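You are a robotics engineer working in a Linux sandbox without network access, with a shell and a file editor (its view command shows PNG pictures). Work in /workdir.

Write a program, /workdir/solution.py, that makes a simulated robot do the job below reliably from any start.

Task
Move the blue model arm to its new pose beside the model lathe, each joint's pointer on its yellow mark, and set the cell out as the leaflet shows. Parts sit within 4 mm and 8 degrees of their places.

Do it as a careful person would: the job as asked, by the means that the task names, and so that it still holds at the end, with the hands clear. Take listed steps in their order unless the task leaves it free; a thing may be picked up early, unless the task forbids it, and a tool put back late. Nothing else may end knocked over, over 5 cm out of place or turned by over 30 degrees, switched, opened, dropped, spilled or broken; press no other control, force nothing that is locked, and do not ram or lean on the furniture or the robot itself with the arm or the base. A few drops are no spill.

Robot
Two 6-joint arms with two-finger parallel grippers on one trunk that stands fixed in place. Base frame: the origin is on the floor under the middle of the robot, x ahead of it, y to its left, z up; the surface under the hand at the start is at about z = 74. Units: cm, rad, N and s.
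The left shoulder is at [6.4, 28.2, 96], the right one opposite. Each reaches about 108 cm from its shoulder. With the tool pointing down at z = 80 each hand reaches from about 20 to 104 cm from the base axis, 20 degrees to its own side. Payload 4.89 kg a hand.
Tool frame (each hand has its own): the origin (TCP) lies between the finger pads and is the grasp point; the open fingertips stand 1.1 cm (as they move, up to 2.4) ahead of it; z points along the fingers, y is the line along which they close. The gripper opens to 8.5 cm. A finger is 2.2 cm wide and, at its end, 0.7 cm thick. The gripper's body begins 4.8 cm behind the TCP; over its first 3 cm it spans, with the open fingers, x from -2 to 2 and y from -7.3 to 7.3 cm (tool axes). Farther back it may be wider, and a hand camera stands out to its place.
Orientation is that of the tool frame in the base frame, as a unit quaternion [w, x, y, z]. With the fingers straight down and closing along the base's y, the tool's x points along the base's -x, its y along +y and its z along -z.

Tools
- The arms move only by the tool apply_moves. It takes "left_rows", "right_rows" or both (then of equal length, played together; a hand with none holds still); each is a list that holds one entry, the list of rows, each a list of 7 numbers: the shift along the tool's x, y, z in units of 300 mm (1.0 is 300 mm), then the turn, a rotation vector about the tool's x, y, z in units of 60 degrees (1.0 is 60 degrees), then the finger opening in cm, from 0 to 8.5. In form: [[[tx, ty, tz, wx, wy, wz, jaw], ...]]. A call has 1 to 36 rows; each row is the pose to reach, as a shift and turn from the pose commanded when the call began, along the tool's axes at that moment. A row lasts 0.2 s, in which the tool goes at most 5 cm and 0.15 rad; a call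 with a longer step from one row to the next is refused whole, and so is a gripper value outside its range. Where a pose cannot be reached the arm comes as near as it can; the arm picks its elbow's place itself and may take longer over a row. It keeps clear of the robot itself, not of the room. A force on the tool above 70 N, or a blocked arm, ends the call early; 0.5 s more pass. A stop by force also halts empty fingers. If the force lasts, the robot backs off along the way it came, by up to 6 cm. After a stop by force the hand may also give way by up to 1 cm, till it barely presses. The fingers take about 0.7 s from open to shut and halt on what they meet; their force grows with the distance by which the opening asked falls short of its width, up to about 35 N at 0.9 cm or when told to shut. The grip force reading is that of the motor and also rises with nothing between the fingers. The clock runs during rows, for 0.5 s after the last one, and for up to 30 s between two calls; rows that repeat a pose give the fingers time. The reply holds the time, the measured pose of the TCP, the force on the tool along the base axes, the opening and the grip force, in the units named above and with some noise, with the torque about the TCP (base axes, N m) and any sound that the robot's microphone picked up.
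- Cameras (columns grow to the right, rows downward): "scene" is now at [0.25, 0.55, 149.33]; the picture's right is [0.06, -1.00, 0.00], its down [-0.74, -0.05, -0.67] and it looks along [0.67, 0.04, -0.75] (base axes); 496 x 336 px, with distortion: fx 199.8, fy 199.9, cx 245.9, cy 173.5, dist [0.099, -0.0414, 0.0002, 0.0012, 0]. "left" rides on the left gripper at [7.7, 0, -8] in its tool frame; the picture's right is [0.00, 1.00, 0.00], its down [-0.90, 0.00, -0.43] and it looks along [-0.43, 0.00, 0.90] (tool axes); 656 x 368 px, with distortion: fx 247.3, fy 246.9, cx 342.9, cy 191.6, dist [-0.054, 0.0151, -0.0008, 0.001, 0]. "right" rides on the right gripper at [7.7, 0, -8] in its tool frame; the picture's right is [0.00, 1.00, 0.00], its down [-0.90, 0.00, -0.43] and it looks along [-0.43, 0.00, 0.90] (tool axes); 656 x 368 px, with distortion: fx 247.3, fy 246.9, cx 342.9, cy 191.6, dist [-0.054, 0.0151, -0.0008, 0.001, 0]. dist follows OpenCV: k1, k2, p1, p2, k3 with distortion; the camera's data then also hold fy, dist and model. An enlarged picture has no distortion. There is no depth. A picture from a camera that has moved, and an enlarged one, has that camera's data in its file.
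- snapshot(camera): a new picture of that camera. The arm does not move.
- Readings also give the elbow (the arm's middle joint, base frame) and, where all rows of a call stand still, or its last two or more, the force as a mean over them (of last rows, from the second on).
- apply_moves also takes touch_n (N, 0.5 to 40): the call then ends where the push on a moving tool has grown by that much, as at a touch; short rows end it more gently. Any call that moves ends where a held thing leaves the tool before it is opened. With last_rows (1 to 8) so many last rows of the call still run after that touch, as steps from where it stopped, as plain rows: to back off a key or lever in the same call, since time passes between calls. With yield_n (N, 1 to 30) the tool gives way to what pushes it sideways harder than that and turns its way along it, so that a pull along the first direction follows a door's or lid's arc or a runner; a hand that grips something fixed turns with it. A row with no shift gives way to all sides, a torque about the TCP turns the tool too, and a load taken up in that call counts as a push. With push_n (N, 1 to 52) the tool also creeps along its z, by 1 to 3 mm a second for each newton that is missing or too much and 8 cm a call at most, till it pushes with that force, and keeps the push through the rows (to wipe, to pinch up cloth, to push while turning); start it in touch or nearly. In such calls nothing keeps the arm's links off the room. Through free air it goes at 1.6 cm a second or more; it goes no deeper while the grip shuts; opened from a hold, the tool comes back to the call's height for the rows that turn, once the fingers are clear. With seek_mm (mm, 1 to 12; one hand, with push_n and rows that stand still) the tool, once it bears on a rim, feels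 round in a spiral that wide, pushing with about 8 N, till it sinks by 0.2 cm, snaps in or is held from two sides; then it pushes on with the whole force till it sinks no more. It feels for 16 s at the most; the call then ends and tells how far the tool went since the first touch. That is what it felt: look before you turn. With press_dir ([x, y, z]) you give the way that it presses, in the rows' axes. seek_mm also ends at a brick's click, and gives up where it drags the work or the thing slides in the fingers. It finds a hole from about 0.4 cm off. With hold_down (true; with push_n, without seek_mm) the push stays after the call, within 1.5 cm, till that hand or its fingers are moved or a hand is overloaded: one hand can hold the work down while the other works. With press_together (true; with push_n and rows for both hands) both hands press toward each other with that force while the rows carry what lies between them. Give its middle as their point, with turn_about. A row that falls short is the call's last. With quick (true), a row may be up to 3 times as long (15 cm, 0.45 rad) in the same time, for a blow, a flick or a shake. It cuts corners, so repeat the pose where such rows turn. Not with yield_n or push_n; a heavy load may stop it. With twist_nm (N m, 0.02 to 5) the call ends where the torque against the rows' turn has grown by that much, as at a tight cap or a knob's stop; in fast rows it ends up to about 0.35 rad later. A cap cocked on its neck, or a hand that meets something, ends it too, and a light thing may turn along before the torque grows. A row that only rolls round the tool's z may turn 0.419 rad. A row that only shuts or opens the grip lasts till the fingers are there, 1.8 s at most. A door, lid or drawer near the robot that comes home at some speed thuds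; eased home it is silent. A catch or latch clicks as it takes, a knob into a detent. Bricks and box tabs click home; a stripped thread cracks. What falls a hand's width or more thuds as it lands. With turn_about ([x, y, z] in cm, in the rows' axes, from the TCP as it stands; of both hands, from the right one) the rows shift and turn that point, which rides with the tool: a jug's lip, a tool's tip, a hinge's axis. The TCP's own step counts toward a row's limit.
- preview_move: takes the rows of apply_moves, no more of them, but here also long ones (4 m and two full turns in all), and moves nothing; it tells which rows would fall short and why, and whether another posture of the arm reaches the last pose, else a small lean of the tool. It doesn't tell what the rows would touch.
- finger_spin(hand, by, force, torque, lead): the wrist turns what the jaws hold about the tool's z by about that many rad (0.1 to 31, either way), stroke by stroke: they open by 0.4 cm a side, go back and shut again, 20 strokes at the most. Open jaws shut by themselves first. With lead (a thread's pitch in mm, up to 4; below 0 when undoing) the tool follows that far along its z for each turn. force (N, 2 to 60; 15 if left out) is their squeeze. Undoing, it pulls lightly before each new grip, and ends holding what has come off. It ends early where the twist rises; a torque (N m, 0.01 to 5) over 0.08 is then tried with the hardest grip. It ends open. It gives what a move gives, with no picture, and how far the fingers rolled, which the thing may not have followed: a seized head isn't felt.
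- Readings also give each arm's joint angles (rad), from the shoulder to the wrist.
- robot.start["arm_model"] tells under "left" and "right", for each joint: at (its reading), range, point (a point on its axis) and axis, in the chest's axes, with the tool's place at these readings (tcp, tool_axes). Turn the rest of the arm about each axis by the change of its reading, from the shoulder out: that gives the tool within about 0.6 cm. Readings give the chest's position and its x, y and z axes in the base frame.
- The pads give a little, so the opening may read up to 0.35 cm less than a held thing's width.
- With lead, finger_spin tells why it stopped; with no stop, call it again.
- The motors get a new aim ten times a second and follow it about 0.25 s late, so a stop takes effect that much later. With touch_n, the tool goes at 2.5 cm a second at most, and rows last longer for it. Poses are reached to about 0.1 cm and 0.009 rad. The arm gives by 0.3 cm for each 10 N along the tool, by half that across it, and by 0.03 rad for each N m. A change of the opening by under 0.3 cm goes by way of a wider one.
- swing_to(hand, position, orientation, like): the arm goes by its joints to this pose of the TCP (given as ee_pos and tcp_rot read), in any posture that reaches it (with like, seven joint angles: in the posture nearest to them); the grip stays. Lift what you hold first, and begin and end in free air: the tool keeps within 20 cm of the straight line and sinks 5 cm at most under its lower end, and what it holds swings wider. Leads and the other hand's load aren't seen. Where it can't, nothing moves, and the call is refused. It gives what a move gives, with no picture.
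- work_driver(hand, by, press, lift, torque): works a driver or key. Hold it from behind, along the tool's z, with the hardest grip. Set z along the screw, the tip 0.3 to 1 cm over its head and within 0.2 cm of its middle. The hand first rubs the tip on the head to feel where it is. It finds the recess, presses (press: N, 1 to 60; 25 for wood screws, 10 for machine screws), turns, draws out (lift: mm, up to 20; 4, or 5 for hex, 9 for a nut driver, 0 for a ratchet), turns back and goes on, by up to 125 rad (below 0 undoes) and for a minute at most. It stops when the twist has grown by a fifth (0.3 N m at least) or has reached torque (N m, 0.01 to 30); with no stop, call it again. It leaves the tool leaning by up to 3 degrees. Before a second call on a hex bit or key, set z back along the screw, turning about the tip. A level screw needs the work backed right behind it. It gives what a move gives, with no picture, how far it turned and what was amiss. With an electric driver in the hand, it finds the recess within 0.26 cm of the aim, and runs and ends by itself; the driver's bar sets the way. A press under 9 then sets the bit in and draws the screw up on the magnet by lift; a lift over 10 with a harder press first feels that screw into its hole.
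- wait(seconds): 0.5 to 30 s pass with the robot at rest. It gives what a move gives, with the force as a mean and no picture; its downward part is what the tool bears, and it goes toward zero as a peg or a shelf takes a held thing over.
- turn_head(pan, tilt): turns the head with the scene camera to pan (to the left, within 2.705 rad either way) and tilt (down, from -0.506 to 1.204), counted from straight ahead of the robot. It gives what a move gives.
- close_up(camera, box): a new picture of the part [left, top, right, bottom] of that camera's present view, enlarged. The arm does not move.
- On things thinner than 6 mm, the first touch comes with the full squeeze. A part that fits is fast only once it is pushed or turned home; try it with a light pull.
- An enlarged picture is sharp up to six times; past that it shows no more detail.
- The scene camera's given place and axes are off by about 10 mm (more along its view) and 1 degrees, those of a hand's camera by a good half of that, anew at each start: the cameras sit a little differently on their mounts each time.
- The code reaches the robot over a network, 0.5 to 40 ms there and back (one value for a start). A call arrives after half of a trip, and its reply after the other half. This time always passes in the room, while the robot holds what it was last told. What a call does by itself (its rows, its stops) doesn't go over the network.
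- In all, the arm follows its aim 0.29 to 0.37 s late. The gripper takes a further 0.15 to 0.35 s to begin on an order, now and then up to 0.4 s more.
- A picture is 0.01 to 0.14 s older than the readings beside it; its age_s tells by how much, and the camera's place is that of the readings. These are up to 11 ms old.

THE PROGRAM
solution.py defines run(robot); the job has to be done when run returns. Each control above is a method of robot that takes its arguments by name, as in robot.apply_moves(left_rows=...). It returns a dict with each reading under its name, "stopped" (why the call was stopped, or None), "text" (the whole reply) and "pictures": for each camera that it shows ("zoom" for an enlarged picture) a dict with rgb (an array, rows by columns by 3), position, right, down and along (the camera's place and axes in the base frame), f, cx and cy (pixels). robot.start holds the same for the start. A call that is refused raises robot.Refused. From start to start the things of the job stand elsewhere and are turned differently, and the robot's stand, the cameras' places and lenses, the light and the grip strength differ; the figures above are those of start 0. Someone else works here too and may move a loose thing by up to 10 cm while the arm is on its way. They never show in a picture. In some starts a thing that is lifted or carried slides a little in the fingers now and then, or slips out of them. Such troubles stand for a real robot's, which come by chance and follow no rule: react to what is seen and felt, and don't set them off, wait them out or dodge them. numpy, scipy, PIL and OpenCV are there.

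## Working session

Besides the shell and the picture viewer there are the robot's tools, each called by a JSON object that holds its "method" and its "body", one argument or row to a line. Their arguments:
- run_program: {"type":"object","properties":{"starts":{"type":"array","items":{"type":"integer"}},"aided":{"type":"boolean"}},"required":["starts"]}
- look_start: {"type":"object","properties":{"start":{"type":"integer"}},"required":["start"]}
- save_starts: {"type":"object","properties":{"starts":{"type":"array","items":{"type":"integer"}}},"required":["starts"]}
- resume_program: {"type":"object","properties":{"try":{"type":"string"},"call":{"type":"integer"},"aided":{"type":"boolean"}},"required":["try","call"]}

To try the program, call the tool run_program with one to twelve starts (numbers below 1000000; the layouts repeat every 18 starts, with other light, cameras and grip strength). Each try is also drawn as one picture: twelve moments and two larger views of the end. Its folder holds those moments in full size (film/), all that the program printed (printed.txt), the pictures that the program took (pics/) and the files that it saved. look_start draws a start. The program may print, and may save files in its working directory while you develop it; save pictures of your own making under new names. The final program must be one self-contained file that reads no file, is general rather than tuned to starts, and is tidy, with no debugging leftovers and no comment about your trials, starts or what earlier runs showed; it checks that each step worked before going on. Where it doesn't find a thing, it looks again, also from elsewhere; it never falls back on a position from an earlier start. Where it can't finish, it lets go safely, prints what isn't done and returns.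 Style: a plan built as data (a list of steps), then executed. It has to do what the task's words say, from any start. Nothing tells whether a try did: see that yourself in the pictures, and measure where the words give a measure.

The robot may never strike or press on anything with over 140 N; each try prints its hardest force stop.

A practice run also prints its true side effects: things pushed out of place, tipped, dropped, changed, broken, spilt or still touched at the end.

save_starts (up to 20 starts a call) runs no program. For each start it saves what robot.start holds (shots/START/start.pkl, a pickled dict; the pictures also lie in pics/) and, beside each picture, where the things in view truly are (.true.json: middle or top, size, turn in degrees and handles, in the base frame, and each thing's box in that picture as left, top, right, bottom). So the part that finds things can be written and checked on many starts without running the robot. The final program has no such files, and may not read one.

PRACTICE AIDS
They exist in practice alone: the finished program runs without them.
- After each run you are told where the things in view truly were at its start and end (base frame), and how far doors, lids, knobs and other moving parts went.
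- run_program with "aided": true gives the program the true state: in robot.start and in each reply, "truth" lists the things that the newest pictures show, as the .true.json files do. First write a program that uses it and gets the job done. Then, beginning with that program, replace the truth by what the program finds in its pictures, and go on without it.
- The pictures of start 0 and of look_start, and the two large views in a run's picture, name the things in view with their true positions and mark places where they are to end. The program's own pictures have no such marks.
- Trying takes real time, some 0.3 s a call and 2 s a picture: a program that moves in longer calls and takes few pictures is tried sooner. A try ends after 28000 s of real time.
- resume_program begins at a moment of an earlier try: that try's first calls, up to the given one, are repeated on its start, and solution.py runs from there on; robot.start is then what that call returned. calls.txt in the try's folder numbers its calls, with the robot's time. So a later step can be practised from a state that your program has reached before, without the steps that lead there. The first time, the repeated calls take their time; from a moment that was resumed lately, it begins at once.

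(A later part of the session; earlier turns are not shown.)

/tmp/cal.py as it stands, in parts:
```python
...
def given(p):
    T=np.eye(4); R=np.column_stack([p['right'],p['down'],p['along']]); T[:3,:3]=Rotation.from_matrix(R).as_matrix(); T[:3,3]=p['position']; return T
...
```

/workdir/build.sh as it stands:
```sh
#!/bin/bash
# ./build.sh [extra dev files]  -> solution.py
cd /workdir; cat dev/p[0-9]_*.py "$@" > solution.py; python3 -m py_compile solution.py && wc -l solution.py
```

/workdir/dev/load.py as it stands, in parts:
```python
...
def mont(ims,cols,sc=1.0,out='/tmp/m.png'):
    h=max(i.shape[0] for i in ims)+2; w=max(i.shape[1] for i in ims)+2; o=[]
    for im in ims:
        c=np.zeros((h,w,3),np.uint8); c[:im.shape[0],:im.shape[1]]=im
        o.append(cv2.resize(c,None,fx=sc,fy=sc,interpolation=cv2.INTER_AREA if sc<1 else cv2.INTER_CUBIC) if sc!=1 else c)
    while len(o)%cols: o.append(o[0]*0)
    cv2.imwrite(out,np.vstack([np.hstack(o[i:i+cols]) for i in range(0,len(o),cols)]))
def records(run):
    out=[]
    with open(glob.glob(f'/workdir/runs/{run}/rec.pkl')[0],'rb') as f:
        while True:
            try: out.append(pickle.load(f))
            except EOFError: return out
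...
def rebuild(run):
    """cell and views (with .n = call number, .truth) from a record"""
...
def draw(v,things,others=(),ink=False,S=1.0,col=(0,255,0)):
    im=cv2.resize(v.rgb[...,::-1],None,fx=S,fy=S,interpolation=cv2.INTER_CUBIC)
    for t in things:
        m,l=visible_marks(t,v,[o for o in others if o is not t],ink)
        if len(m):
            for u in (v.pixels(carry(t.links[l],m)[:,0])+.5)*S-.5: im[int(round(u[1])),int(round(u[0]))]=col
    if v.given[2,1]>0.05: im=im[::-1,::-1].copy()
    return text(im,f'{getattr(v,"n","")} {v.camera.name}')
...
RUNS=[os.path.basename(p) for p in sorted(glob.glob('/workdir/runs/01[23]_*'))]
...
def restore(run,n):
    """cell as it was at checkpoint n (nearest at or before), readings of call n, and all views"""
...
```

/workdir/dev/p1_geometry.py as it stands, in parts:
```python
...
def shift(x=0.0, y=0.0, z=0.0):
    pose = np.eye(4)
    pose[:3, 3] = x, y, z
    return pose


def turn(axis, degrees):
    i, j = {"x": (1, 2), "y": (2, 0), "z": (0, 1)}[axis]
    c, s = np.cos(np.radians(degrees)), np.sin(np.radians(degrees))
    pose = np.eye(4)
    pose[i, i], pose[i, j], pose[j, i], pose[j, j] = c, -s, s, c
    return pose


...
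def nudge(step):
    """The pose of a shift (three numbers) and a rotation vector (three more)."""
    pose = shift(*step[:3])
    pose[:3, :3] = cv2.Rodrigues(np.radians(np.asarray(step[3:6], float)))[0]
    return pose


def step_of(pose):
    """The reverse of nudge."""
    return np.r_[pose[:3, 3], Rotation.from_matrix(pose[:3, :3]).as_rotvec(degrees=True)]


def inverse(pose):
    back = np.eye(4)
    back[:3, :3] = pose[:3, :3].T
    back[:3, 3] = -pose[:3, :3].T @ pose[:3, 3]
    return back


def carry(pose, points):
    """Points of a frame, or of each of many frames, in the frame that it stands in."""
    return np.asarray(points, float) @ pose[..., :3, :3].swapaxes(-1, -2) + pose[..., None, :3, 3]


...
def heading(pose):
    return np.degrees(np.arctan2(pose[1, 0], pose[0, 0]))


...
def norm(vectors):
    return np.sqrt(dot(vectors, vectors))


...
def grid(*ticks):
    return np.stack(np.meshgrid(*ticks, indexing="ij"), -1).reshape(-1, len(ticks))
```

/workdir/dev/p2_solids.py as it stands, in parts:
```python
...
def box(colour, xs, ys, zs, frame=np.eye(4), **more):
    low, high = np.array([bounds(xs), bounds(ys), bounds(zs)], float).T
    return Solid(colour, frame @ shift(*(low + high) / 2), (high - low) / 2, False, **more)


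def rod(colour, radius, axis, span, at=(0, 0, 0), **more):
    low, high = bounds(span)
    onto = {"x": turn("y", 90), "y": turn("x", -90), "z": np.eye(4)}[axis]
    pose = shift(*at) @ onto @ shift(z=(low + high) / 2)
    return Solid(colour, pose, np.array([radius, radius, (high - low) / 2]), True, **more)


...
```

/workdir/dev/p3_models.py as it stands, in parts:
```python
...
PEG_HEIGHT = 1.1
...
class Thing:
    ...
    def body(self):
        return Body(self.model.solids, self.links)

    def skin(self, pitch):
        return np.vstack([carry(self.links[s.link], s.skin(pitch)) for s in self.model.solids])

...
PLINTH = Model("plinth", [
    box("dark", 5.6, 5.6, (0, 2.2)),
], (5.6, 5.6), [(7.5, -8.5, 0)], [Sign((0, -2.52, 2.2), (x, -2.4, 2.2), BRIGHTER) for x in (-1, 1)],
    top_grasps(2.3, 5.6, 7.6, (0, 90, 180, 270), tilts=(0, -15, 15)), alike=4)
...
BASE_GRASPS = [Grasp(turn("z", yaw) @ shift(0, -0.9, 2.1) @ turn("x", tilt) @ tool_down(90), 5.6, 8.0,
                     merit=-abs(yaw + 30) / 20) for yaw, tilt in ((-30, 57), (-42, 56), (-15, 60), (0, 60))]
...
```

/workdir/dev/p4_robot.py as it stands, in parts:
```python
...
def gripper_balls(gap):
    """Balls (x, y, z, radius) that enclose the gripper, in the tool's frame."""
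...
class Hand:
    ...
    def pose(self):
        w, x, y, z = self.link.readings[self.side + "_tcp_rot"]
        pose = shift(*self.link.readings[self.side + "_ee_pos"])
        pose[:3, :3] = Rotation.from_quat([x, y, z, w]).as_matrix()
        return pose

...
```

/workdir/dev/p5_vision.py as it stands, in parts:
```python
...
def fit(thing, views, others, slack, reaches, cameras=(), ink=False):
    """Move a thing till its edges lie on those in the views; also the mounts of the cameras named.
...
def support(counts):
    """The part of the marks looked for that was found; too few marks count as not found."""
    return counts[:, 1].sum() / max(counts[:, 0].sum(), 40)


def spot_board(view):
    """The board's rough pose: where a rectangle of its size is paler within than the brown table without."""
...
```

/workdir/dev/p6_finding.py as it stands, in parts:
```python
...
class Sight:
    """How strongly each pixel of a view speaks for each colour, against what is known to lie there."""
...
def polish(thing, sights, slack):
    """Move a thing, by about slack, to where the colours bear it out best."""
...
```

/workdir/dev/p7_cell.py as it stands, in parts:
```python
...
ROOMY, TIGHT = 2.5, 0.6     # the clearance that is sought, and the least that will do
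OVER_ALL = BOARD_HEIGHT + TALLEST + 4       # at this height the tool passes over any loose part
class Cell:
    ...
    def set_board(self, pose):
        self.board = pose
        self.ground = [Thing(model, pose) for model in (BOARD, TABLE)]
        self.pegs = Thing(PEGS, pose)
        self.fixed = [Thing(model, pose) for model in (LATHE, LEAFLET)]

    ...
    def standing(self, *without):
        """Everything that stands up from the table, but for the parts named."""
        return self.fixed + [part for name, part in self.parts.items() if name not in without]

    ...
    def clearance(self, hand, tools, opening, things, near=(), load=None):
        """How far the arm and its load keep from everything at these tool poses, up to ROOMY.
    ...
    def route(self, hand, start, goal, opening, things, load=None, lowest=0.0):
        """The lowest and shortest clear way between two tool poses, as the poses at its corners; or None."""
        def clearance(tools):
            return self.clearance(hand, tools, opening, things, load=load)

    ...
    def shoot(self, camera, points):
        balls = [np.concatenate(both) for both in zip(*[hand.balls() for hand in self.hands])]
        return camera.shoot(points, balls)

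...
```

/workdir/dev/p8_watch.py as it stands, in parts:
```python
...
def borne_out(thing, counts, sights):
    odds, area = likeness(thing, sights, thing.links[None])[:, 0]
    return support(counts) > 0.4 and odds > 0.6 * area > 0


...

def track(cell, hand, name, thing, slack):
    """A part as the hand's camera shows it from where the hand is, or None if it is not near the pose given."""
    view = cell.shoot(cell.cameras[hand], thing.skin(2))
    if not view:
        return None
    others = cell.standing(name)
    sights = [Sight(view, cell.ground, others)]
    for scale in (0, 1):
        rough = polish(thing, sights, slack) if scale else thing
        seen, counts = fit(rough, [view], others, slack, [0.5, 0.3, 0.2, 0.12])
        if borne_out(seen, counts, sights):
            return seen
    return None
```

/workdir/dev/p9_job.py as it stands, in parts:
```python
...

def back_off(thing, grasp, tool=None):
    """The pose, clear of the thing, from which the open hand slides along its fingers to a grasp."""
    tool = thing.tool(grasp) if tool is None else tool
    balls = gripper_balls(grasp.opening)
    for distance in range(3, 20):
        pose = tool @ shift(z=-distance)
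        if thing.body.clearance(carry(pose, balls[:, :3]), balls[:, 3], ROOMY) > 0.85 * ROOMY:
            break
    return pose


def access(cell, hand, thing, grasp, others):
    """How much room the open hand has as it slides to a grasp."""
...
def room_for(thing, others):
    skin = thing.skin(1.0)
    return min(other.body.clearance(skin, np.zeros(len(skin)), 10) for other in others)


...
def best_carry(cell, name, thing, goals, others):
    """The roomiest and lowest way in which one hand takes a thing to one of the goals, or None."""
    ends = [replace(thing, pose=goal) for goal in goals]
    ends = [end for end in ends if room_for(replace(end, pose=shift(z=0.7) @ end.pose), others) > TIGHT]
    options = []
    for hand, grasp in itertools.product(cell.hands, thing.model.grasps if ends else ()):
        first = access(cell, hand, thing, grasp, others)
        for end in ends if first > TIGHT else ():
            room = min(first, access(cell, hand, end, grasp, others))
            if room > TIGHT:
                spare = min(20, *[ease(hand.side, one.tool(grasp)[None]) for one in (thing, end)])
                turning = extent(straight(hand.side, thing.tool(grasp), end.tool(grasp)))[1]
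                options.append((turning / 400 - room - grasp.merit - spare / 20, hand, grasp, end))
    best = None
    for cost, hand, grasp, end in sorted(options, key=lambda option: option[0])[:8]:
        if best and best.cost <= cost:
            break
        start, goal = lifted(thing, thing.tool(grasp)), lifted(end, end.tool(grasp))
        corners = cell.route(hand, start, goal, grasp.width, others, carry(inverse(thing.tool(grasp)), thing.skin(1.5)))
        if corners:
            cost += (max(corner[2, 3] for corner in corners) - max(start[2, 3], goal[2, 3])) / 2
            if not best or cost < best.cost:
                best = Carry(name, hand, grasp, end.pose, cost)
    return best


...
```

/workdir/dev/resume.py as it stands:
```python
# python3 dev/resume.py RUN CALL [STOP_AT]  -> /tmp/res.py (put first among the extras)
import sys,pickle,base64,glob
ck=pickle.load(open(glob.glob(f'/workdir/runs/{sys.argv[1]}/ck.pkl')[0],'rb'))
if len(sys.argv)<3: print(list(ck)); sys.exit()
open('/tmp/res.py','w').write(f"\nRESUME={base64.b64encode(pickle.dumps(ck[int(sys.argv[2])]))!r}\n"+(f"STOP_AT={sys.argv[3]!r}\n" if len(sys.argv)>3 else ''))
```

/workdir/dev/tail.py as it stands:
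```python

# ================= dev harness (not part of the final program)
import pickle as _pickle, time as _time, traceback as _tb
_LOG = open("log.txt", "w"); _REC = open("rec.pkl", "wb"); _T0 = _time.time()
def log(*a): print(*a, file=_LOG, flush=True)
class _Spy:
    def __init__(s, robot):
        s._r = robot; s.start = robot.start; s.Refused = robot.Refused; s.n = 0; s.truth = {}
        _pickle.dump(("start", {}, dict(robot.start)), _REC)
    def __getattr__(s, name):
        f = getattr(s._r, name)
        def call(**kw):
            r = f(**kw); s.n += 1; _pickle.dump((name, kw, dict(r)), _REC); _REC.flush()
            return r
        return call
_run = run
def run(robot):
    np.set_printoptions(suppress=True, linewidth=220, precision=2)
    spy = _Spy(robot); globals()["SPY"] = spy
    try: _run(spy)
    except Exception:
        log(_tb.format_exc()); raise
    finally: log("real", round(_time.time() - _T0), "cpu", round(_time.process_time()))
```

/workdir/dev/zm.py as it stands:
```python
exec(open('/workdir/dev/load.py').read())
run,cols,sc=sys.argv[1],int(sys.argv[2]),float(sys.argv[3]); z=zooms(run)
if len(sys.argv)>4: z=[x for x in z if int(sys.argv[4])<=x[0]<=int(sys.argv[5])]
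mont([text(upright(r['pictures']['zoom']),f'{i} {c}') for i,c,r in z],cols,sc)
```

View /tmp/m.png

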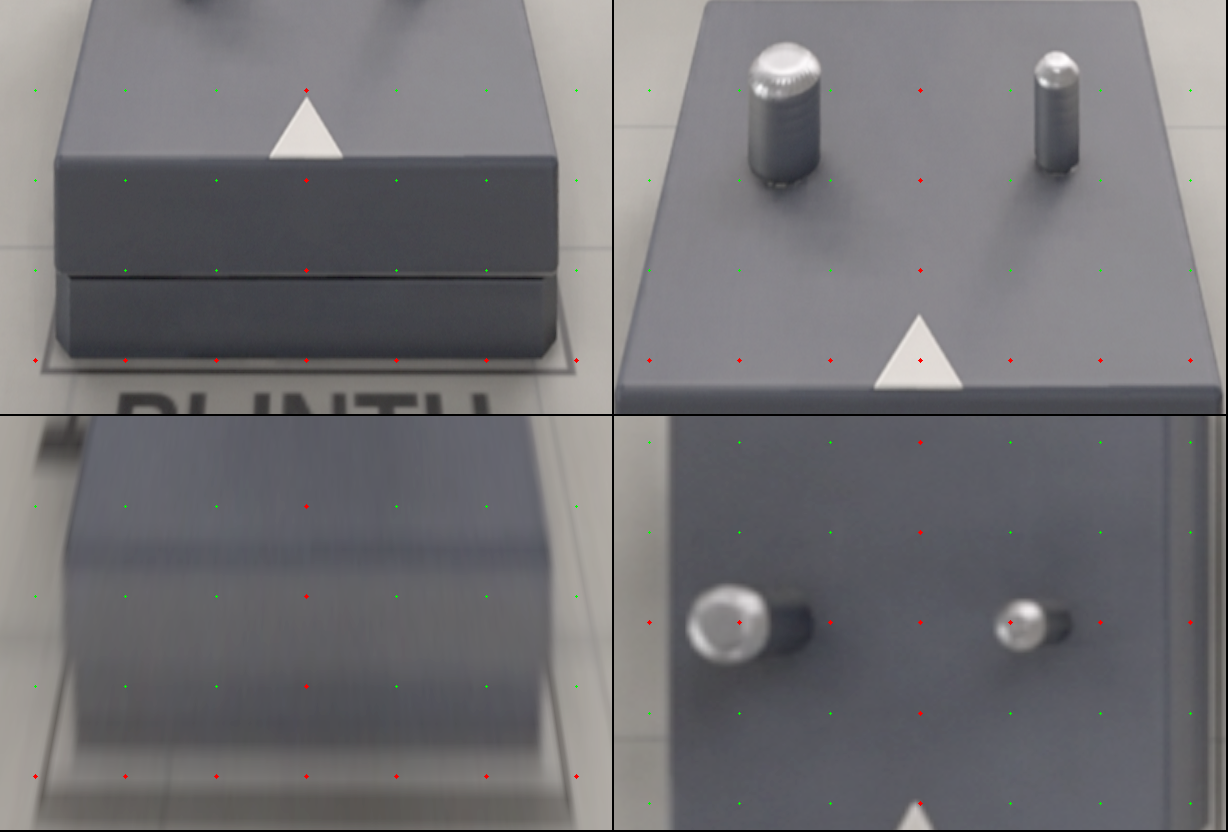

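```bash
cd /workdir; grep -A1 borne_out runs/014_start[01]/log.txt | grep -v '^--' | cut -d/ -f3 | cut -c8-170 | sed 's/  */ /g' | awk 'NR>7' | head -70
```

```text
- 35 t 90.5 c 59 < survey 
: 40 t 133.3 c 60 < borne_out True sup 0.95 n 76 fill [70.13 35.15]
- 40 t 133.3 c 60 < track plinth [ 30.06 -12.47 -1.2 ] yaw -154.0 lean 0.0 ERR [0.21 0.21 0. 0.02] true tilt 0
: 43 t 139.0 c 61 < borne_out True sup 0.96 n 91 fill [69.26 35.14]
- 43 t 139.0 c 61 < track plinth [ 30.09 -12.44 -1.2 ] yaw -154.1 lean 0.0 ERR [0.25 0.18 0. 0. ] true tilt 0
: 45 t 142.2 c 62 < borne_out True sup 0.98 n 85 fill [67.65 33.82]
- 45 t 142.2 c 62 < track plinth [ 29.99 -12.2 -1.2 ] yaw -154.3 lean 0.0 ERR [ 0.28 0.18 0. -0.23] true tilt 0
: 47 t 145.6 c 63 < borne_out True sup 0.99 n 84 fill [67.22 33.95]
- 47 t 145.6 c 63 < track plinth [ 30.22 -12.19 2. ] yaw -154.3 lean 0.3 ERR [ 0.29 0.04 -0.1 -0.21] true tilt 0
: 50 t 156.7 c 63 < borne_out True sup 0.69 n 108 fill [58.51 35.01]
- 50 t 156.7 c 63 < track plinth [ 7.21 -8.34 2.19] yaw -0.2 lean 9.6 ERR [-0.28 0.26 -0.11 -0.14] true tilt 0
: 61 t 180.9 c 66 < borne_out True sup 0.92 n 242 fill [113.7 68.77]
- 61 t 180.9 c 67 < local_board [-0.07 -0.11 0. 0. 0. 0.08]
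: 68 t 202.4 c 70 < borne_out True sup 0.83 n 196 fill [91.73 58.99]
- 68 t 202.4 c 70 < track arm [-12.39 -5.35 0. ] yaw 7.3 lean 0.0 [ 0. -29.8 59.78 15.35] ERR [0.1 0.26 0. 0.4 ] true tilt 0 trueJ [ 0. -30
: 71 t 211.0 c 72 < borne_out True sup 0.79 n 135 fill [89.62 53.31]
- 71 t 211.0 c 72 < track arm [-12.42 -5.36 0. ] yaw 6.9 lean 0.0 [ 0. -29.8 59.78 15.35] ERR [ 0.08 0.29 0. -0.04] true tilt 0 trueJ [ 0.
: 73 t 215.9 c 75 < borne_out True sup 0.83 n 134 fill [86.82 51.42]
- 73 t 215.9 c 75 < track arm [-12.43 -5.38 0. ] yaw 6.8 lean 0.0 [ 0. -29.8 59.78 15.35] ERR [ 0.06 0.3 0. -0.12] true tilt 0 trueJ [ -0.4 
: 75 t 220.7 c 77 < borne_out True sup 0.77 n 135 fill [89.29 52.72]
- 75 t 220.7 c 77 < track arm [-12.48 -5.39 2.09] yaw 6.8 lean 0.4 [ 0. -29.8 59.78 15.35] ERR [ 0.05 0.25 -0.01 -0.13] true tilt 0 trueJ [ -0.
: 78 t 228.2 c 79 < borne_out True sup 0.85 n 137 fill [72.57 52.42]
- 78 t 228.2 c 79 < track arm [ 7.64 -8.72 4.49] yaw 0.4 lean 0.2 [ 0. -29.8 59.78 15.35] ERR [ 0.04 0.23 -0.01 -0.5 ] true tilt 0 trueJ [ -0.2 -
: 87 t 248.4 c 81 < borne_out True sup 0.84 n 367 fill [139.22 122.5 ]
- 87 t 248.4 c 82 < local_board [-0.04 0.01 0. 0. 0. -0.07]
: 35 t 87.0 c 20 < borne_out True sup 0.88 n 627 fill [1125.65 585.26]
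: 35 t 87.0 c 36 < borne_out True sup 0.65 n 2229 fill [1126.26 672.91]
: 35 t 87.0 c 42 < borne_out True sup 0.70 n 1071 fill [249.2 164.25]
: 35 t 87.0 c 46 < borne_out True sup 0.68 n 1261 fill [302.26 200.93]
: 35 t 87.0 c 53 < borne_out True sup 0.88 n 1222 fill [429.12 233.74]
: 35 t 87.0 c 57 < borne_out True sup 0.89 n 967 fill [527.77 274.61]
: 35 t 87.0 c 60 < borne_out True sup 0.65 n 1304 fill [160.81 96.38]
- 35 t 87.0 c 60 < survey 
: 40 t 127.6 c 62 < borne_out True sup 0.92 n 92 fill [72.62 36.31]
- 40 t 127.6 c 62 < track plinth [26.88 6.53 -1.2 ] yaw 153.5 lean 0.0 ERR [-0.07 -0.02 0. -0.45] true tilt 0
: 43 t 133.0 c 63 < borne_out True sup 0.95 n 92 fill [71.07 36.52]
- 43 t 133.0 c 63 < track plinth [26.89 6.49 -1.2 ] yaw 153.6 lean 0.0 ERR [-0.11 -0.02 0. -0.35] true tilt 0
: 45 t 136.4 c 64 < borne_out True sup 0.96 n 89 fill [67.19 33.9 ]
- 45 t 136.4 c 64 < track plinth [26.87 6.48 -1.2 ] yaw 153.4 lean 0.0 ERR [-0.12 -0. 0. 0.4 ] true tilt 0
: 47 t 139.9 c 64 < borne_out True sup 0.95 n 87 fill [66.72 33.93]
- 47 t 139.9 c 64 < track plinth [26.81 6.43 2.1 ] yaw 153.4 lean 0.1 ERR [-0.07 0.05 -0.1 0.43] true tilt 0
: 50 t 150.5 c 65 < borne_out True sup 0.97 n 117 fill [67.87 34.61]
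- 50 t 150.5 c 65 < track plinth [ 7.58 -8.62 2.25] yaw 0.1 lean 1.0 ERR [-0.03 -0.03 -0.05 0.17] true tilt 0
: 60 t 169.6 c 67 < borne_out True sup 0.99 n 242 fill [129.46 68.76]
- 60 t 169.6 c 67 < local_board [-0.01 -0.04 0. 0. 0. 0.05]
: 67 t 189.9 c 72 < borne_out True sup 0.82 n 185 fill [99.56 59.84]
- 67 t 189.9 c 72 < track arm [-10.98 -5.54 0. ] yaw 41.4 lean 0.0 [ 0. -30.14 59.86 15.64] ERR [-0.07 -0.07 0. 0.43] true tilt 0 trueJ [ 0
: 70 t 198.7 c 74 < borne_out True sup 0.93 n 85 fill [92.11 46.96]
- 70 t 198.7 c 74 < track arm [-10.98 -5.56 0. ] yaw 41.2 lean 0.0 [ 0. -30.14 59.86 15.64] ERR [-0.09 -0.07 0. 0.21] true tilt 0 trueJ [ 0
: 72 t 203.7 c 77 < borne_out True sup 0.93 n 85 fill [90.09 45.05]
- 72 t 203.7 c 77 < track arm [-10.97 -5.57 0. ] yaw 41.9 lean 0.0 [ 0. -30.14 59.86 15.64] ERR [-0.1 -0.07 0. -0.07] true tilt 0 trueJ [ 0.5
: 74 t 208.5 c 79 < borne_out True sup 0.91 n 86 fill [89.5 45.08]
- 74 t 208.5 c 79 < track arm [-10.94 -5.61 2.13] yaw 41.8 lean 0.2 [ 0. -30.14 59.86 15.64] ERR [-0.04 -0. -0.07 -0.11] true tilt 0 trueJ [ 0
: 77 t 216.2 c 80 < borne_out True sup 0.93 n 86 fill [84.81 49.68]
- 77 t 216.2 c 80 < track arm [ 7.62 -8.51 4.45] yaw 0.1 lean 0.1 [ 0. -30.14 59.86 15.64] ERR [-0.13 -0.07 -0.05 0.19] true tilt 0 trueJ [ 0.3 -
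: 86 t 233.2 c 83 < borne_out True sup 0.89 n 365 fill [176.61 121.09]
- 86 t 233.2 c 83 < local_board [-0. -0.02 0. 0. 0. -0.04]
```

```bash
cd /workdir; python3 dev/zm.py 014_start0 3 0.7 68 87
```

```text
(no output)
```

View /tmp/m.png

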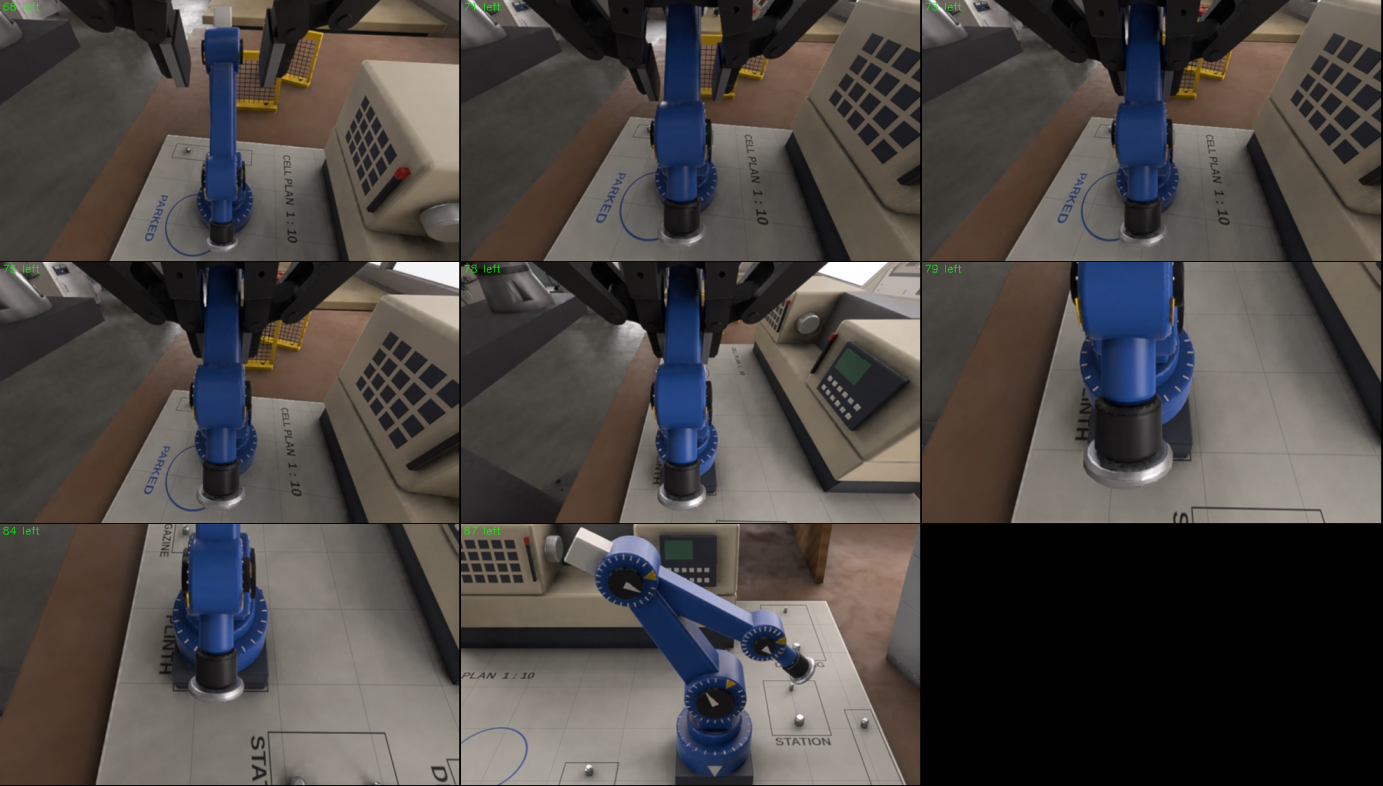

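```bash
cd /workdir; cat > /tmp/ed.py <<'EOF'
def sub(f,a,b,n=1):
    import glob
    f=glob.glob(f'/workdir/dev/{f}*.py')[0]; s=open(f).read()
    assert s.count(a)>=1 and (n==0 or s.count(a)==n),(f,s.count(a),a)
    open(f,'w').write(s.replace(a,b))
def func(f,name,new):
    """replace a top-level def/class (with decorators kept) by new text"""
    import glob,re
    f=glob.glob(f'/workdir/dev/{f}*.py')[0]; s=open(f).read()
    m=re.search(r'^(def|class) '+name+r'\b.*?(?=\n\n\n|\n*\Z)',s,re.S|re.M); assert m,name
    open(f,'w').write(s[:m.start()]+new.strip('\n')+s[m.end():])
def meth(f,name,new):
    import glob,re
    f=glob.glob(f'/workdir/dev/{f}*.py')[0]; s=open(f).read()
    m=re.search(r'^    def '+name+r'\b.*?(?=\n\n    def |\n\n    @|\n\n    # --|\n\n\n|\n*\Z)',s,re.S|re.M); assert m,name
    open(f,'w').write(s[:m.start()]+new.strip('\n')+s[m.end():])
EOF
cp /tmp/ed.py dev/ed.py
cat > /tmp/e1.py <<'EOF'
exec(open('/workdir/dev/ed.py').read())
sub('p3','''    box("dark", 5.6, 5.6, (0, 2.2)),
''','''    box("dark", 5.6, 5.6, (0.95, 2.2)),
    box("dark", 5.55, 5.55, (0, 0.95)),
    rod("grey", 0.4, "z", (2.2, 3.15), (-1.5, 0, 0)),
    rod("grey", 0.25, "z", (2.2, 3.2), (1.5, 0, 0)),
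''')
func('p8','track','''
def track(cell, hand, name, thing, slack):
    """A part as the hand's camera shows it from where the hand is, or None if it is not near the pose given."""
    view = cell.shoot(cell.cameras[hand], thing.skin(2))
    if not view:
        return None
    others = cell.standing(name)
    sights = [Sight(view, cell.ground, others)]
    best = (0.0, None)
    for scale, reaches in ((0, [0.2, 0.12]), (0, [0.5, 0.3, 0.2, 0.12]), (1, [0.4, 0.25, 0.12])):
        seen, counts = fit(polish(thing, sights, slack) if scale else thing, [view], others, slack, reaches)
        if borne_out(seen, counts, sights) and support(counts) > best[0] + 0.03:
            best = (support(counts), seen)
        if best[0] > 0.75:
            break
    return best[1]
''')
func('p9','back_off','''
def back_off(thing, grasp, tool=None):
    """The pose from which the open hand slides along its fingers to a grasp, and can rise clear of the thing."""
    tool = thing.tool(grasp) if tool is None else tool
    balls = gripper_balls(grasp.opening)
    rising = (carry(tool, balls[:, :3]) + grid([0], [0], range(0, 20, 2))[:, None]).reshape(-1, 3)
    for distance in range(3, 20):
        if thing.body.clearance(rising - distance * tool[:3, 2], np.resize(balls[:, 3], len(rising)), ROOMY) > 2:
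            break
    return tool @ shift(z=-distance)
''')
sub('p9','''    ends = [end for end in ends if room_for(replace(end, pose=shift(z=0.7) @ end.pose), others) > TIGHT]
''','''    ends = [end for end in ends
            if room_for(end, [one for one in others if one.body.high[2] > end.pose[2, 3] + PEG_HEIGHT + 0.2]) > TIGHT]
''')
EOF
python3 /tmp/e1.py; cat > /tmp/c2.py <<'EOF'
exec(open('/workdir/dev/load.py').read())
c,V=restore('014_start0',61); t=c.parts['plinth']; h=c.hands[0]
t0=replace(t,pose=c.board@shift(30.22,-12.19,2)@turn('z',-154.3)); load=inverse(V[47].tools['left'])@t0.pose
ims=[]
for n in (47,50):
  for R in ([.2,.12],[.5,.3,.2,.12]):
    s,cn=fit(replace(t,pose=V[n].tools['left']@load),[V[n]],[],[.55,.05,.55,.4,6.4,.4],R); print(n,R,support(cn),step_of(inverse(load)@inverse(V[n].tools['left'])@s.pose)); ims.append(draw(V[n],[s]))
c,V=restore('014_start0',99); h=c.hands[0]; arm=c.parts['arm']
for g in BASE_GRASPS:
    b=back_off(arm,g); print('access',access(c,h,arm,g,c.standing('arm','plinth')),'back',norm((b-arm.tool(g))[:3,3]),c.route(h,h.aim,b,8,c.standing(),lowest=OVER_ALL) is not None)
EOF
python3 /tmp/c2.py; python3 dev/resume.py 014_start0 97; ./build.sh /tmp/res.py dev/dbg.py dev/tail.py
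```

```text
47 [0.2, 0.12] 0.9933774834437086 [ 0.053  0.008  0.051 -0.032 -0.037  0.026]
47 [0.5, 0.3, 0.2, 0.12] 0.9867549668874173 [ 0.054  0.008  0.052 -0.033 -0.041  0.026]
50 [0.2, 0.12] 0.391812865497076 [ 0.135  0.024  0.07  -0.041  1.889  0.031]
50 [0.5, 0.3, 0.2, 0.12] 0.6382978723404256 [-0.158  0.046  0.032 -0.045  9.186  0.055]
access 2.5 back 9.0 True
access 2.5 back 11.000000000000005 True
access 1.9565445823614516 back 7.000000000000001 True
access 2.037920680059782 back 5.0 True
1824 solution.py
```

```bash
cd /workdir; cat > /tmp/c2.py <<'EOF'
exec(open('/workdir/dev/load.py').read())
c,V=restore('014_start0',61); t=c.parts['plinth']; h=c.hands[0]; rec=records('014_start0')
t0=replace(t,pose=c.board@shift(30.22,-12.19,2)@turn('z',-154.3)); load=inverse(V[47].tools['left'])@t0.pose
ims=[]
print(list(rec[50][2]), rec[50][2]['text'][:600])
for n in (40,43,45,47,50,51,57,61,68,71,78): print(n,step_of(inverse(V[n].tools['left']@c.cameras[h].seat)@V[n].given),rec[n][1],V[n].focal,V[n].centre)
for n in (47,50): ims.append(draw(V[n],[replace(t,pose=V[n].tools['left']@load)]))
mont(ims,2)
EOF
python3 /tmp/c2.py
```

```text
['stopped', 'text', '3.10 times; it has an f, cx and cy of its own', 'truth', 'pictures'] 3.10 times; it has an f, cx and cy of its own
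40 [ 0.024 -0.21  -0.102  0.157  0.009  0.077] {'camera': 'left', 'box': [291, 164, 391, 257]} 984.3 [335.7 110.4]
43 [ 0.028 -0.165 -0.114  0.166  0.005  0.094] {'camera': 'left', 'box': [275, 190, 411, 309]} 760.6 [327.9   4.8]
45 [-0.006 -0.188 -0.142  0.128  0.122  0.071] {'camera': 'left', 'box': [276, 190, 411, 309]} 761.2 [326.4   4.8]
47 [-0.033 -0.176 -0.147  0.132  0.135  0.043] {'camera': 'left', 'box': [282, 191, 417, 309]} 767.3 [307.3   1.8]
50 [-0.263  0.066  0.012 -0.065 -0.151 -0.063] {'camera': 'left', 'box': [282, 191, 416, 309]} 767.3 [308.8   1.8]
51 [-0.263  0.066  0.012 -0.065 -0.149 -0.059] {'camera': 'left', 'box': [159, 54, 540, 320]} 333.1 [319.1 192.6]
57 [-0.296  0.088 -0.008  0.092 -0.023 -0.036] {'camera': 'left', 'box': [198, 96, 481, 324]} 392.2 [334.2 155.5]
61 [ 0.03  -0.046  0.028 -0.075  0.091  0.06 ] {'camera': 'left', 'box': [302, 106, 384, 180]} 1235.1 [327.7 431.1]
68 [-0.316  0.027  0.035  0.018 -0.128 -0.016] {'camera': 'left', 'box': [305, 40, 379, 319]} 324.3 [329.3 202.8]
71 [-0.291  0.042  0.081  0.015 -0.117 -0.011] {'camera': 'left', 'box': [294, 0, 387, 368]} 243.2 [330.6 194.1]
78 [-0.276  0.032  0.066  0.067 -0.231 -0.017] {'camera': 'left', 'box': [295, 0, 387, 368]} 243.2 [330.1 194.1]
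```

View /tmp/m.png

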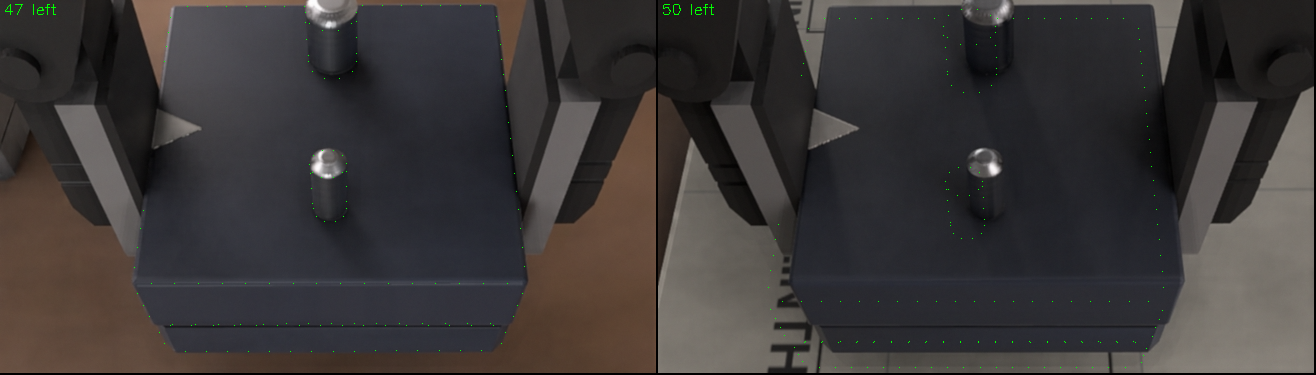

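```bash
cd /workdir; cat > /tmp/c3.py <<'EOF'
exec(open('/workdir/dev/load.py').read())
from scipy.optimize import least_squares
for run in ['014_start0','014_start1']+RUNS[1:6]:
    c,V=rebuild(run); rec=records(run)
    for h in c.hands:
        vs=[v for v in V if v.camera.name==h.side]; cam=c.cameras[h]
        tools=np.array([v.tools[h.side] for v in vs]); G=np.array([v.given for v in vs])
        def res(x,m): 
            B=shift(*c.hands[0].pose[:3,3]*0)@nudge(np.r_[x[:3],x[3:6]*m])
            return np.concatenate([step_of(inverse(B@t@cam.seat@nudge(x[6:]))@g) for t,g in zip(tools,G)])
        for m in (0,1):
            r=least_squares(res,np.zeros(12),args=(m,)); e=r.fun.reshape(-1,6)
            print(run,h.side,len(vs),'base',r.x[:6].round(2),'seat',(cam.seat@nudge(r.x[6:]))[:3,3].round(2),'rms',e.std(0).round(3))
EOF
python3 /tmp/c3.py
```

```text
014_start0 left 23 base [ 0.11  0.18  0.01 -0.25  1.27  1.64] seat [ 7.69  0.   -7.99] rms [0.02  0.018 0.016 0.079 0.098 0.065]
014_start0 left 23 base [ 0.22  0.31 -0.05  0.06 -0.07 -0.02] seat [ 7.69 -0.   -7.98] rms [0.025 0.025 0.027 0.056 0.072 0.048]
014_start0 right 14 base [ 0.09  0.02 -0.04  1.47 -0.73  6.27] seat [ 7.69  0.   -8.  ] rms [0.017 0.012 0.014 0.05  0.081 0.044]
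014_start0 right 14 base [ 0.21  0.03 -0.09  0.03 -0.07  0.06] seat [ 7.69  0.02 -7.99] rms [0.018 0.022 0.02  0.026 0.05  0.03 ]
014_start1 left 7 base [-0.12 -0.2  -0.02  0.86  1.25 -0.76] seat [ 7.69  0.   -8.02] rms [0.012 0.014 0.008 0.061 0.103 0.032]
014_start1 left 7 base [ 0.05 -0.19 -0.11 -0.01 -0.09 -0.03] seat [ 7.69 -0.   -8.03] rms [0.013 0.015 0.013 0.05  0.056 0.044]
014_start1 right 30 base [-0.09 -0.03 -0.01 -1.77 -0.26 -2.48] seat [ 7.7   0.01 -7.96] rms [0.014 0.018 0.017 0.067 0.06  0.065]
014_start1 right 30 base [ 0.05 -0.05 -0.07 -0.   -0.08  0.01] seat [ 7.7   0.01 -7.95] rms [0.022 0.026 0.021 0.045 0.037 0.044]
012_start5 left 7 base [ 0.12  0.15  0.03  2.02  1.17 -1.17] seat [ 7.7   0.   -7.97] rms [0.018 0.015 0.014 0.042 0.058 0.025]
012_start5 left 7 base [0.05 0.15 0.06 0.01 0.04 0.02] seat [ 7.7   0.01 -7.98] rms [0.018 0.015 0.012 0.04  0.046 0.025]
012_start5 right 7 base [ 0.06  0.02  0.02  0.46  0.4  -2.41] seat [ 7.69 -0.01 -7.94] rms [0.009 0.011 0.019 0.043 0.043 0.041]
012_start5 right 7 base [ 0.06  0.03  0.03  0.01 -0.    0.01] seat [ 7.69 -0.   -7.92] rms [0.01  0.01  0.017 0.045 0.042 0.039]
013_start19 left 7 base [0.09 0.18 0.02 0.72 0.17 2.83] seat [ 7.69 -0.   -7.97] rms [0.004 0.013 0.011 0.033 0.06  0.064]
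013_start19 left 7 base [ 0.15  0.22 -0.02  0.02 -0.04 -0.01] seat [ 7.69 -0.01 -7.96] rms [0.005 0.014 0.012 0.034 0.042 0.065]
013_start19 right 7 base [ 0.08  0.03 -0.01 -2.17 -0.28  4.72] seat [ 7.69  0.01 -7.97] rms [0.014 0.018 0.02  0.071 0.05  0.047]
013_start19 right 7 base [ 0.16 -0.06 -0.07 -0.04 -0.04  0.02] seat [ 7.69  0.01 -7.96] rms [0.014 0.019 0.031 0.049 0.035 0.043]
013_start20 left 7 base [-0.15  0.04 -0.12  0.74  2.29 -0.77] seat [ 7.68 -0.01 -8.11] rms [0.012 0.017 0.012 0.1   0.084 0.044]
013_start20 left 7 base [ 0.01 -0.13 -0.25 -0.08 -0.08  0.01] seat [ 7.68 -0.01 -8.17] rms [0.016 0.022 0.029 0.047 0.027 0.043]
013_start20 right 7 base [-0.04  0.06 -0.03  0.85 -0.8   1.83] seat [ 7.69  0.   -7.99] rms [0.017 0.028 0.019 0.111 0.099 0.061]
013_start20 right 7 base [ 0.19 -0.09 -0.26 -0.08 -0.11 -0.01] seat [ 7.68  0.   -8.06] rms [0.014 0.027 0.031 0.044 0.044 0.036]
013_start21 left 7 base [ 0.04  0.2   0.01  2.53  0.04 -0.66] seat [ 7.7   0.02 -8.  ] rms [0.012 0.012 0.015 0.082 0.055 0.052]
013_start21 left 7 base [-0.02  0.04  0.08 -0.07  0.03  0.01] seat [ 7.7   0.02 -8.  ] rms [0.011 0.012 0.018 0.046 0.047 0.033]
013_start21 right 7 base [ 0.07  0.06 -0.    0.07 -0.39  5.42] seat [ 7.7  -0.01 -7.95] rms [0.013 0.017 0.018 0.124 0.098 0.049]
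013_start21 right 7 base [-0.12 -0.07  0.02 -0.1   0.09 -0.08] seat [ 7.69 -0.03 -8.01] rms [0.01  0.009 0.043 0.048 0.04  0.019]
013_start24 left 7 base [-0.2   0.13  0.05  1.34  1.12  0.41] seat [ 7.7   0.02 -7.94] rms [0.012 0.014 0.01  0.052 0.052 0.022]
013_start24 left 7 base [-0.12  0.06 -0.05 -0.02 -0.03  0.04] seat [ 7.69  0.02 -8.01] rms [0.01  0.016 0.008 0.048 0.039 0.018]
013_start24 right 7 base [-0.03  0.08 -0.09  1.5  -1.97  6.03] seat [ 7.69 -0.01 -8.05] rms [0.013 0.016 0.008 0.034 0.064 0.044]
013_start24 right 7 base [ 0.05  0.09 -0.18 -0.01 -0.04 -0.03] seat [ 7.68 -0.02 -8.11] rms [0.012 0.014 0.01  0.02  0.048 0.056]
```

```bash
cd /workdir; cat > /tmp/c4.py <<'EOF'
exec(open('/workdir/dev/load.py').read())
for run in sys.argv[1:]:
  for mode in (0,1):
    c,V=rebuild(run); V=V[:18]; out=[]
    c.set_board(spot_board(V[0])); b,cn=fit(c.ground[0],V[:1],c.fixed,[5,5,0,0,0,5],[3,1.5,.8]); c.set_board(b.pose)
    for h in c.hands:
        cam=c.cameras[h]; vs=[v for v in V if v.camera is cam]
        if mode:
            for v in vs: v.given=v.tools[h.side]@cam.seat
        b1,cn=fit(b,vs,c.fixed,[5,5,0,0,0,3],[4,2.5,1.5,.8,.5],[cam])
        b1,cn=fit(b1,vs,c.fixed,[5,5,.0,0,0,3],[.5,.3,.2,.15],[cam],True)
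        p=b1.pose[:3,3]; e=np.r_[(p[0]-59+2.5)%5-2.5,(p[1]+2.5)%5-2.5,p[2]-75.2,heading(b1.pose)+90]
        loc=[step_of(inverse(b1.pose)@fit(b1,[v],c.fixed,[.2,.2,0,0,0,.4],[.3,.2,.15],ink=True)[0].pose)[:2] for v in vs]
        out.append(f'{h.side} err {e.round(2)} sup {support(cn):.2f} scatter {np.std(loc):.3f}')
    print(run,mode,*out)
EOF
cat /tmp/par.sh; /tmp/par.sh /tmp/c4.py "014_start0 014_start1 012_start5 013_start19" "013_start20 013_start21 013_start24 013_start25"
```

```text
#!/bin/bash
# par.sh script argsA -- argsB
s=$1; export OMP_NUM_THREADS=1 OPENBLAS_NUM_THREADS=1
python3 $s $2 > /tmp/o1 2>&1 & python3 $s $3 > /tmp/o2 2>&1; wait; cat /tmp/o1 /tmp/o2
014_start0 0 left err [ 0.16  0.21  0.   -0.03] sup 0.81 scatter 0.028 right err [ 0.13  0.07  0.   -0.  ] sup 0.86 scatter 0.016
014_start0 1 left err [-0.   -0.02  0.   -0.12] sup 0.79 scatter 0.039 right err [-0.03  0.03  0.   -0.05] sup 0.80 scatter 0.026
014_start1 0 left err [-0.06 -0.2   0.   -0.03] sup 0.85 scatter 0.030 right err [-0.02 -0.02  0.    0.06] sup 0.90 scatter 0.012
014_start1 1 left err [-0.02 -0.02  0.   -0.16] sup 0.84 scatter 0.038 right err [-0.01 -0.01  0.   -0.11] sup 0.90 scatter 0.037
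012_start5 0 left err [0.12 0.13 0.   0.02] sup 0.90 scatter 0.023 right err [ 0.07  0.02  0.   -0.04] sup 0.80 scatter 0.018
012_start5 1 left err [ 0.01 -0.05  0.   -0.15] sup 0.92 scatter 0.034 right err [ 0.01 -0.02  0.   -0.03] sup 0.75 scatter 0.046
013_start19 0 left err [0.1  0.17 0.   0.03] sup 0.85 scatter 0.030 right err [0.09 0.03 0.   0.03] sup 0.90 scatter 0.012
013_start19 1 left err [ 0.01 -0.03  0.   -0.01] sup 0.80 scatter 0.052 right err [-0.02  0.01  0.   -0.13] sup 0.88 scatter 0.049
013_start20 0 left err [-0.1  -0.03  0.    0.01] sup 0.88 scatter 0.027 right err [ 0.   -0.02  0.    0.01] sup 0.95 scatter 0.017
013_start20 1 left err [-0.03 -0.02  0.   -0.09] sup 0.92 scatter 0.024 right err [-0.02 -0.    0.   -0.22] sup 0.84 scatter 0.056
013_start21 0 left err [-0.    0.13  0.    0.09] sup 0.93 scatter 0.017 right err [ 0.02 -0.03  0.   -0.03] sup 0.97 scatter 0.014
013_start21 1 left err [-0.05 -0.02  0.   -0.01] sup 0.92 scatter 0.030 right err [ 0.02  0.02  0.   -0.05] sup 0.92 scatter 0.038
013_start24 0 left err [-0.17  0.1   0.    0.07] sup 0.93 scatter 0.031 right err [-0.01  0.06  0.    0.01] sup 0.96 scatter 0.016
013_start24 1 left err [-0.   -0.02  0.   -0.01] sup 0.94 scatter 0.018 right err [ 0.01 -0.    0.   -0.1 ] sup 0.95 scatter 0.025
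013_start25 0 left err [0.18 0.01 0.   0.05] sup 0.90 scatter 0.015 right err [ 0.06 -0.06  0.   -0.01] sup 0.92 scatter 0.018
013_start25 1 left err [ 0.02 -0.01  0.    0.05] sup 0.88 scatter 0.034 right err [-0.03 -0.01  0.    0.04] sup 0.91 scatter 0.028
```

```bash
cd /workdir; sed -i 's/for mode in (0,1):/for mode in (2,):/; s/for v in vs: v.given=v.tools\[h.side\]@cam.seat/for v in vs: v.given[:3,3]=v.tools[h.side][:3,3]-v.given[:3,:3]@inverse(cam.seat)[:3,3]/' /tmp/c4.py; /tmp/par.sh /tmp/c4.py "014_start0 014_start1 012_start5 013_start19" "013_start20 013_start21 013_start24 013_start25"
```

```text
014_start0 2 left err [ 0.04  0.02  0.   -0.06] sup 0.82 scatter 0.033 right err [ 0.03  0.04  0.   -0.05] sup 0.86 scatter 0.019
014_start1 2 left err [ 0.04 -0.01  0.   -0.04] sup 0.85 scatter 0.029 right err [0.05 0.   0.   0.02] sup 0.91 scatter 0.014
012_start5 2 left err [-0.   -0.02  0.   -0.04] sup 0.92 scatter 0.019 right err [ 0.   -0.01  0.   -0.03] sup 0.79 scatter 0.020
013_start19 2 left err [ 0.01 -0.    0.    0.04] sup 0.87 scatter 0.025 right err [0.   0.01 0.   0.01] sup 0.90 scatter 0.015
013_start20 2 left err [ 0.04 -0.07  0.   -0.  ] sup 0.89 scatter 0.033 right err [ 0.03 -0.05  0.    0.02] sup 0.92 scatter 0.022
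013_start21 2 left err [-0.05 -0.05  0.    0.07] sup 0.92 scatter 0.021 right err [-0.05 -0.06  0.   -0.03] sup 0.94 scatter 0.018
013_start24 2 left err [ 0.02 -0.02  0.    0.06] sup 0.95 scatter 0.028 right err [ 0.02 -0.02  0.   -0.01] sup 0.96 scatter 0.010
013_start25 2 left err [-0.01 -0.02  0.    0.01] sup 0.90 scatter 0.023 right err [-0.02 -0.02  0.   -0.02] sup 0.92 scatter 0.021
```

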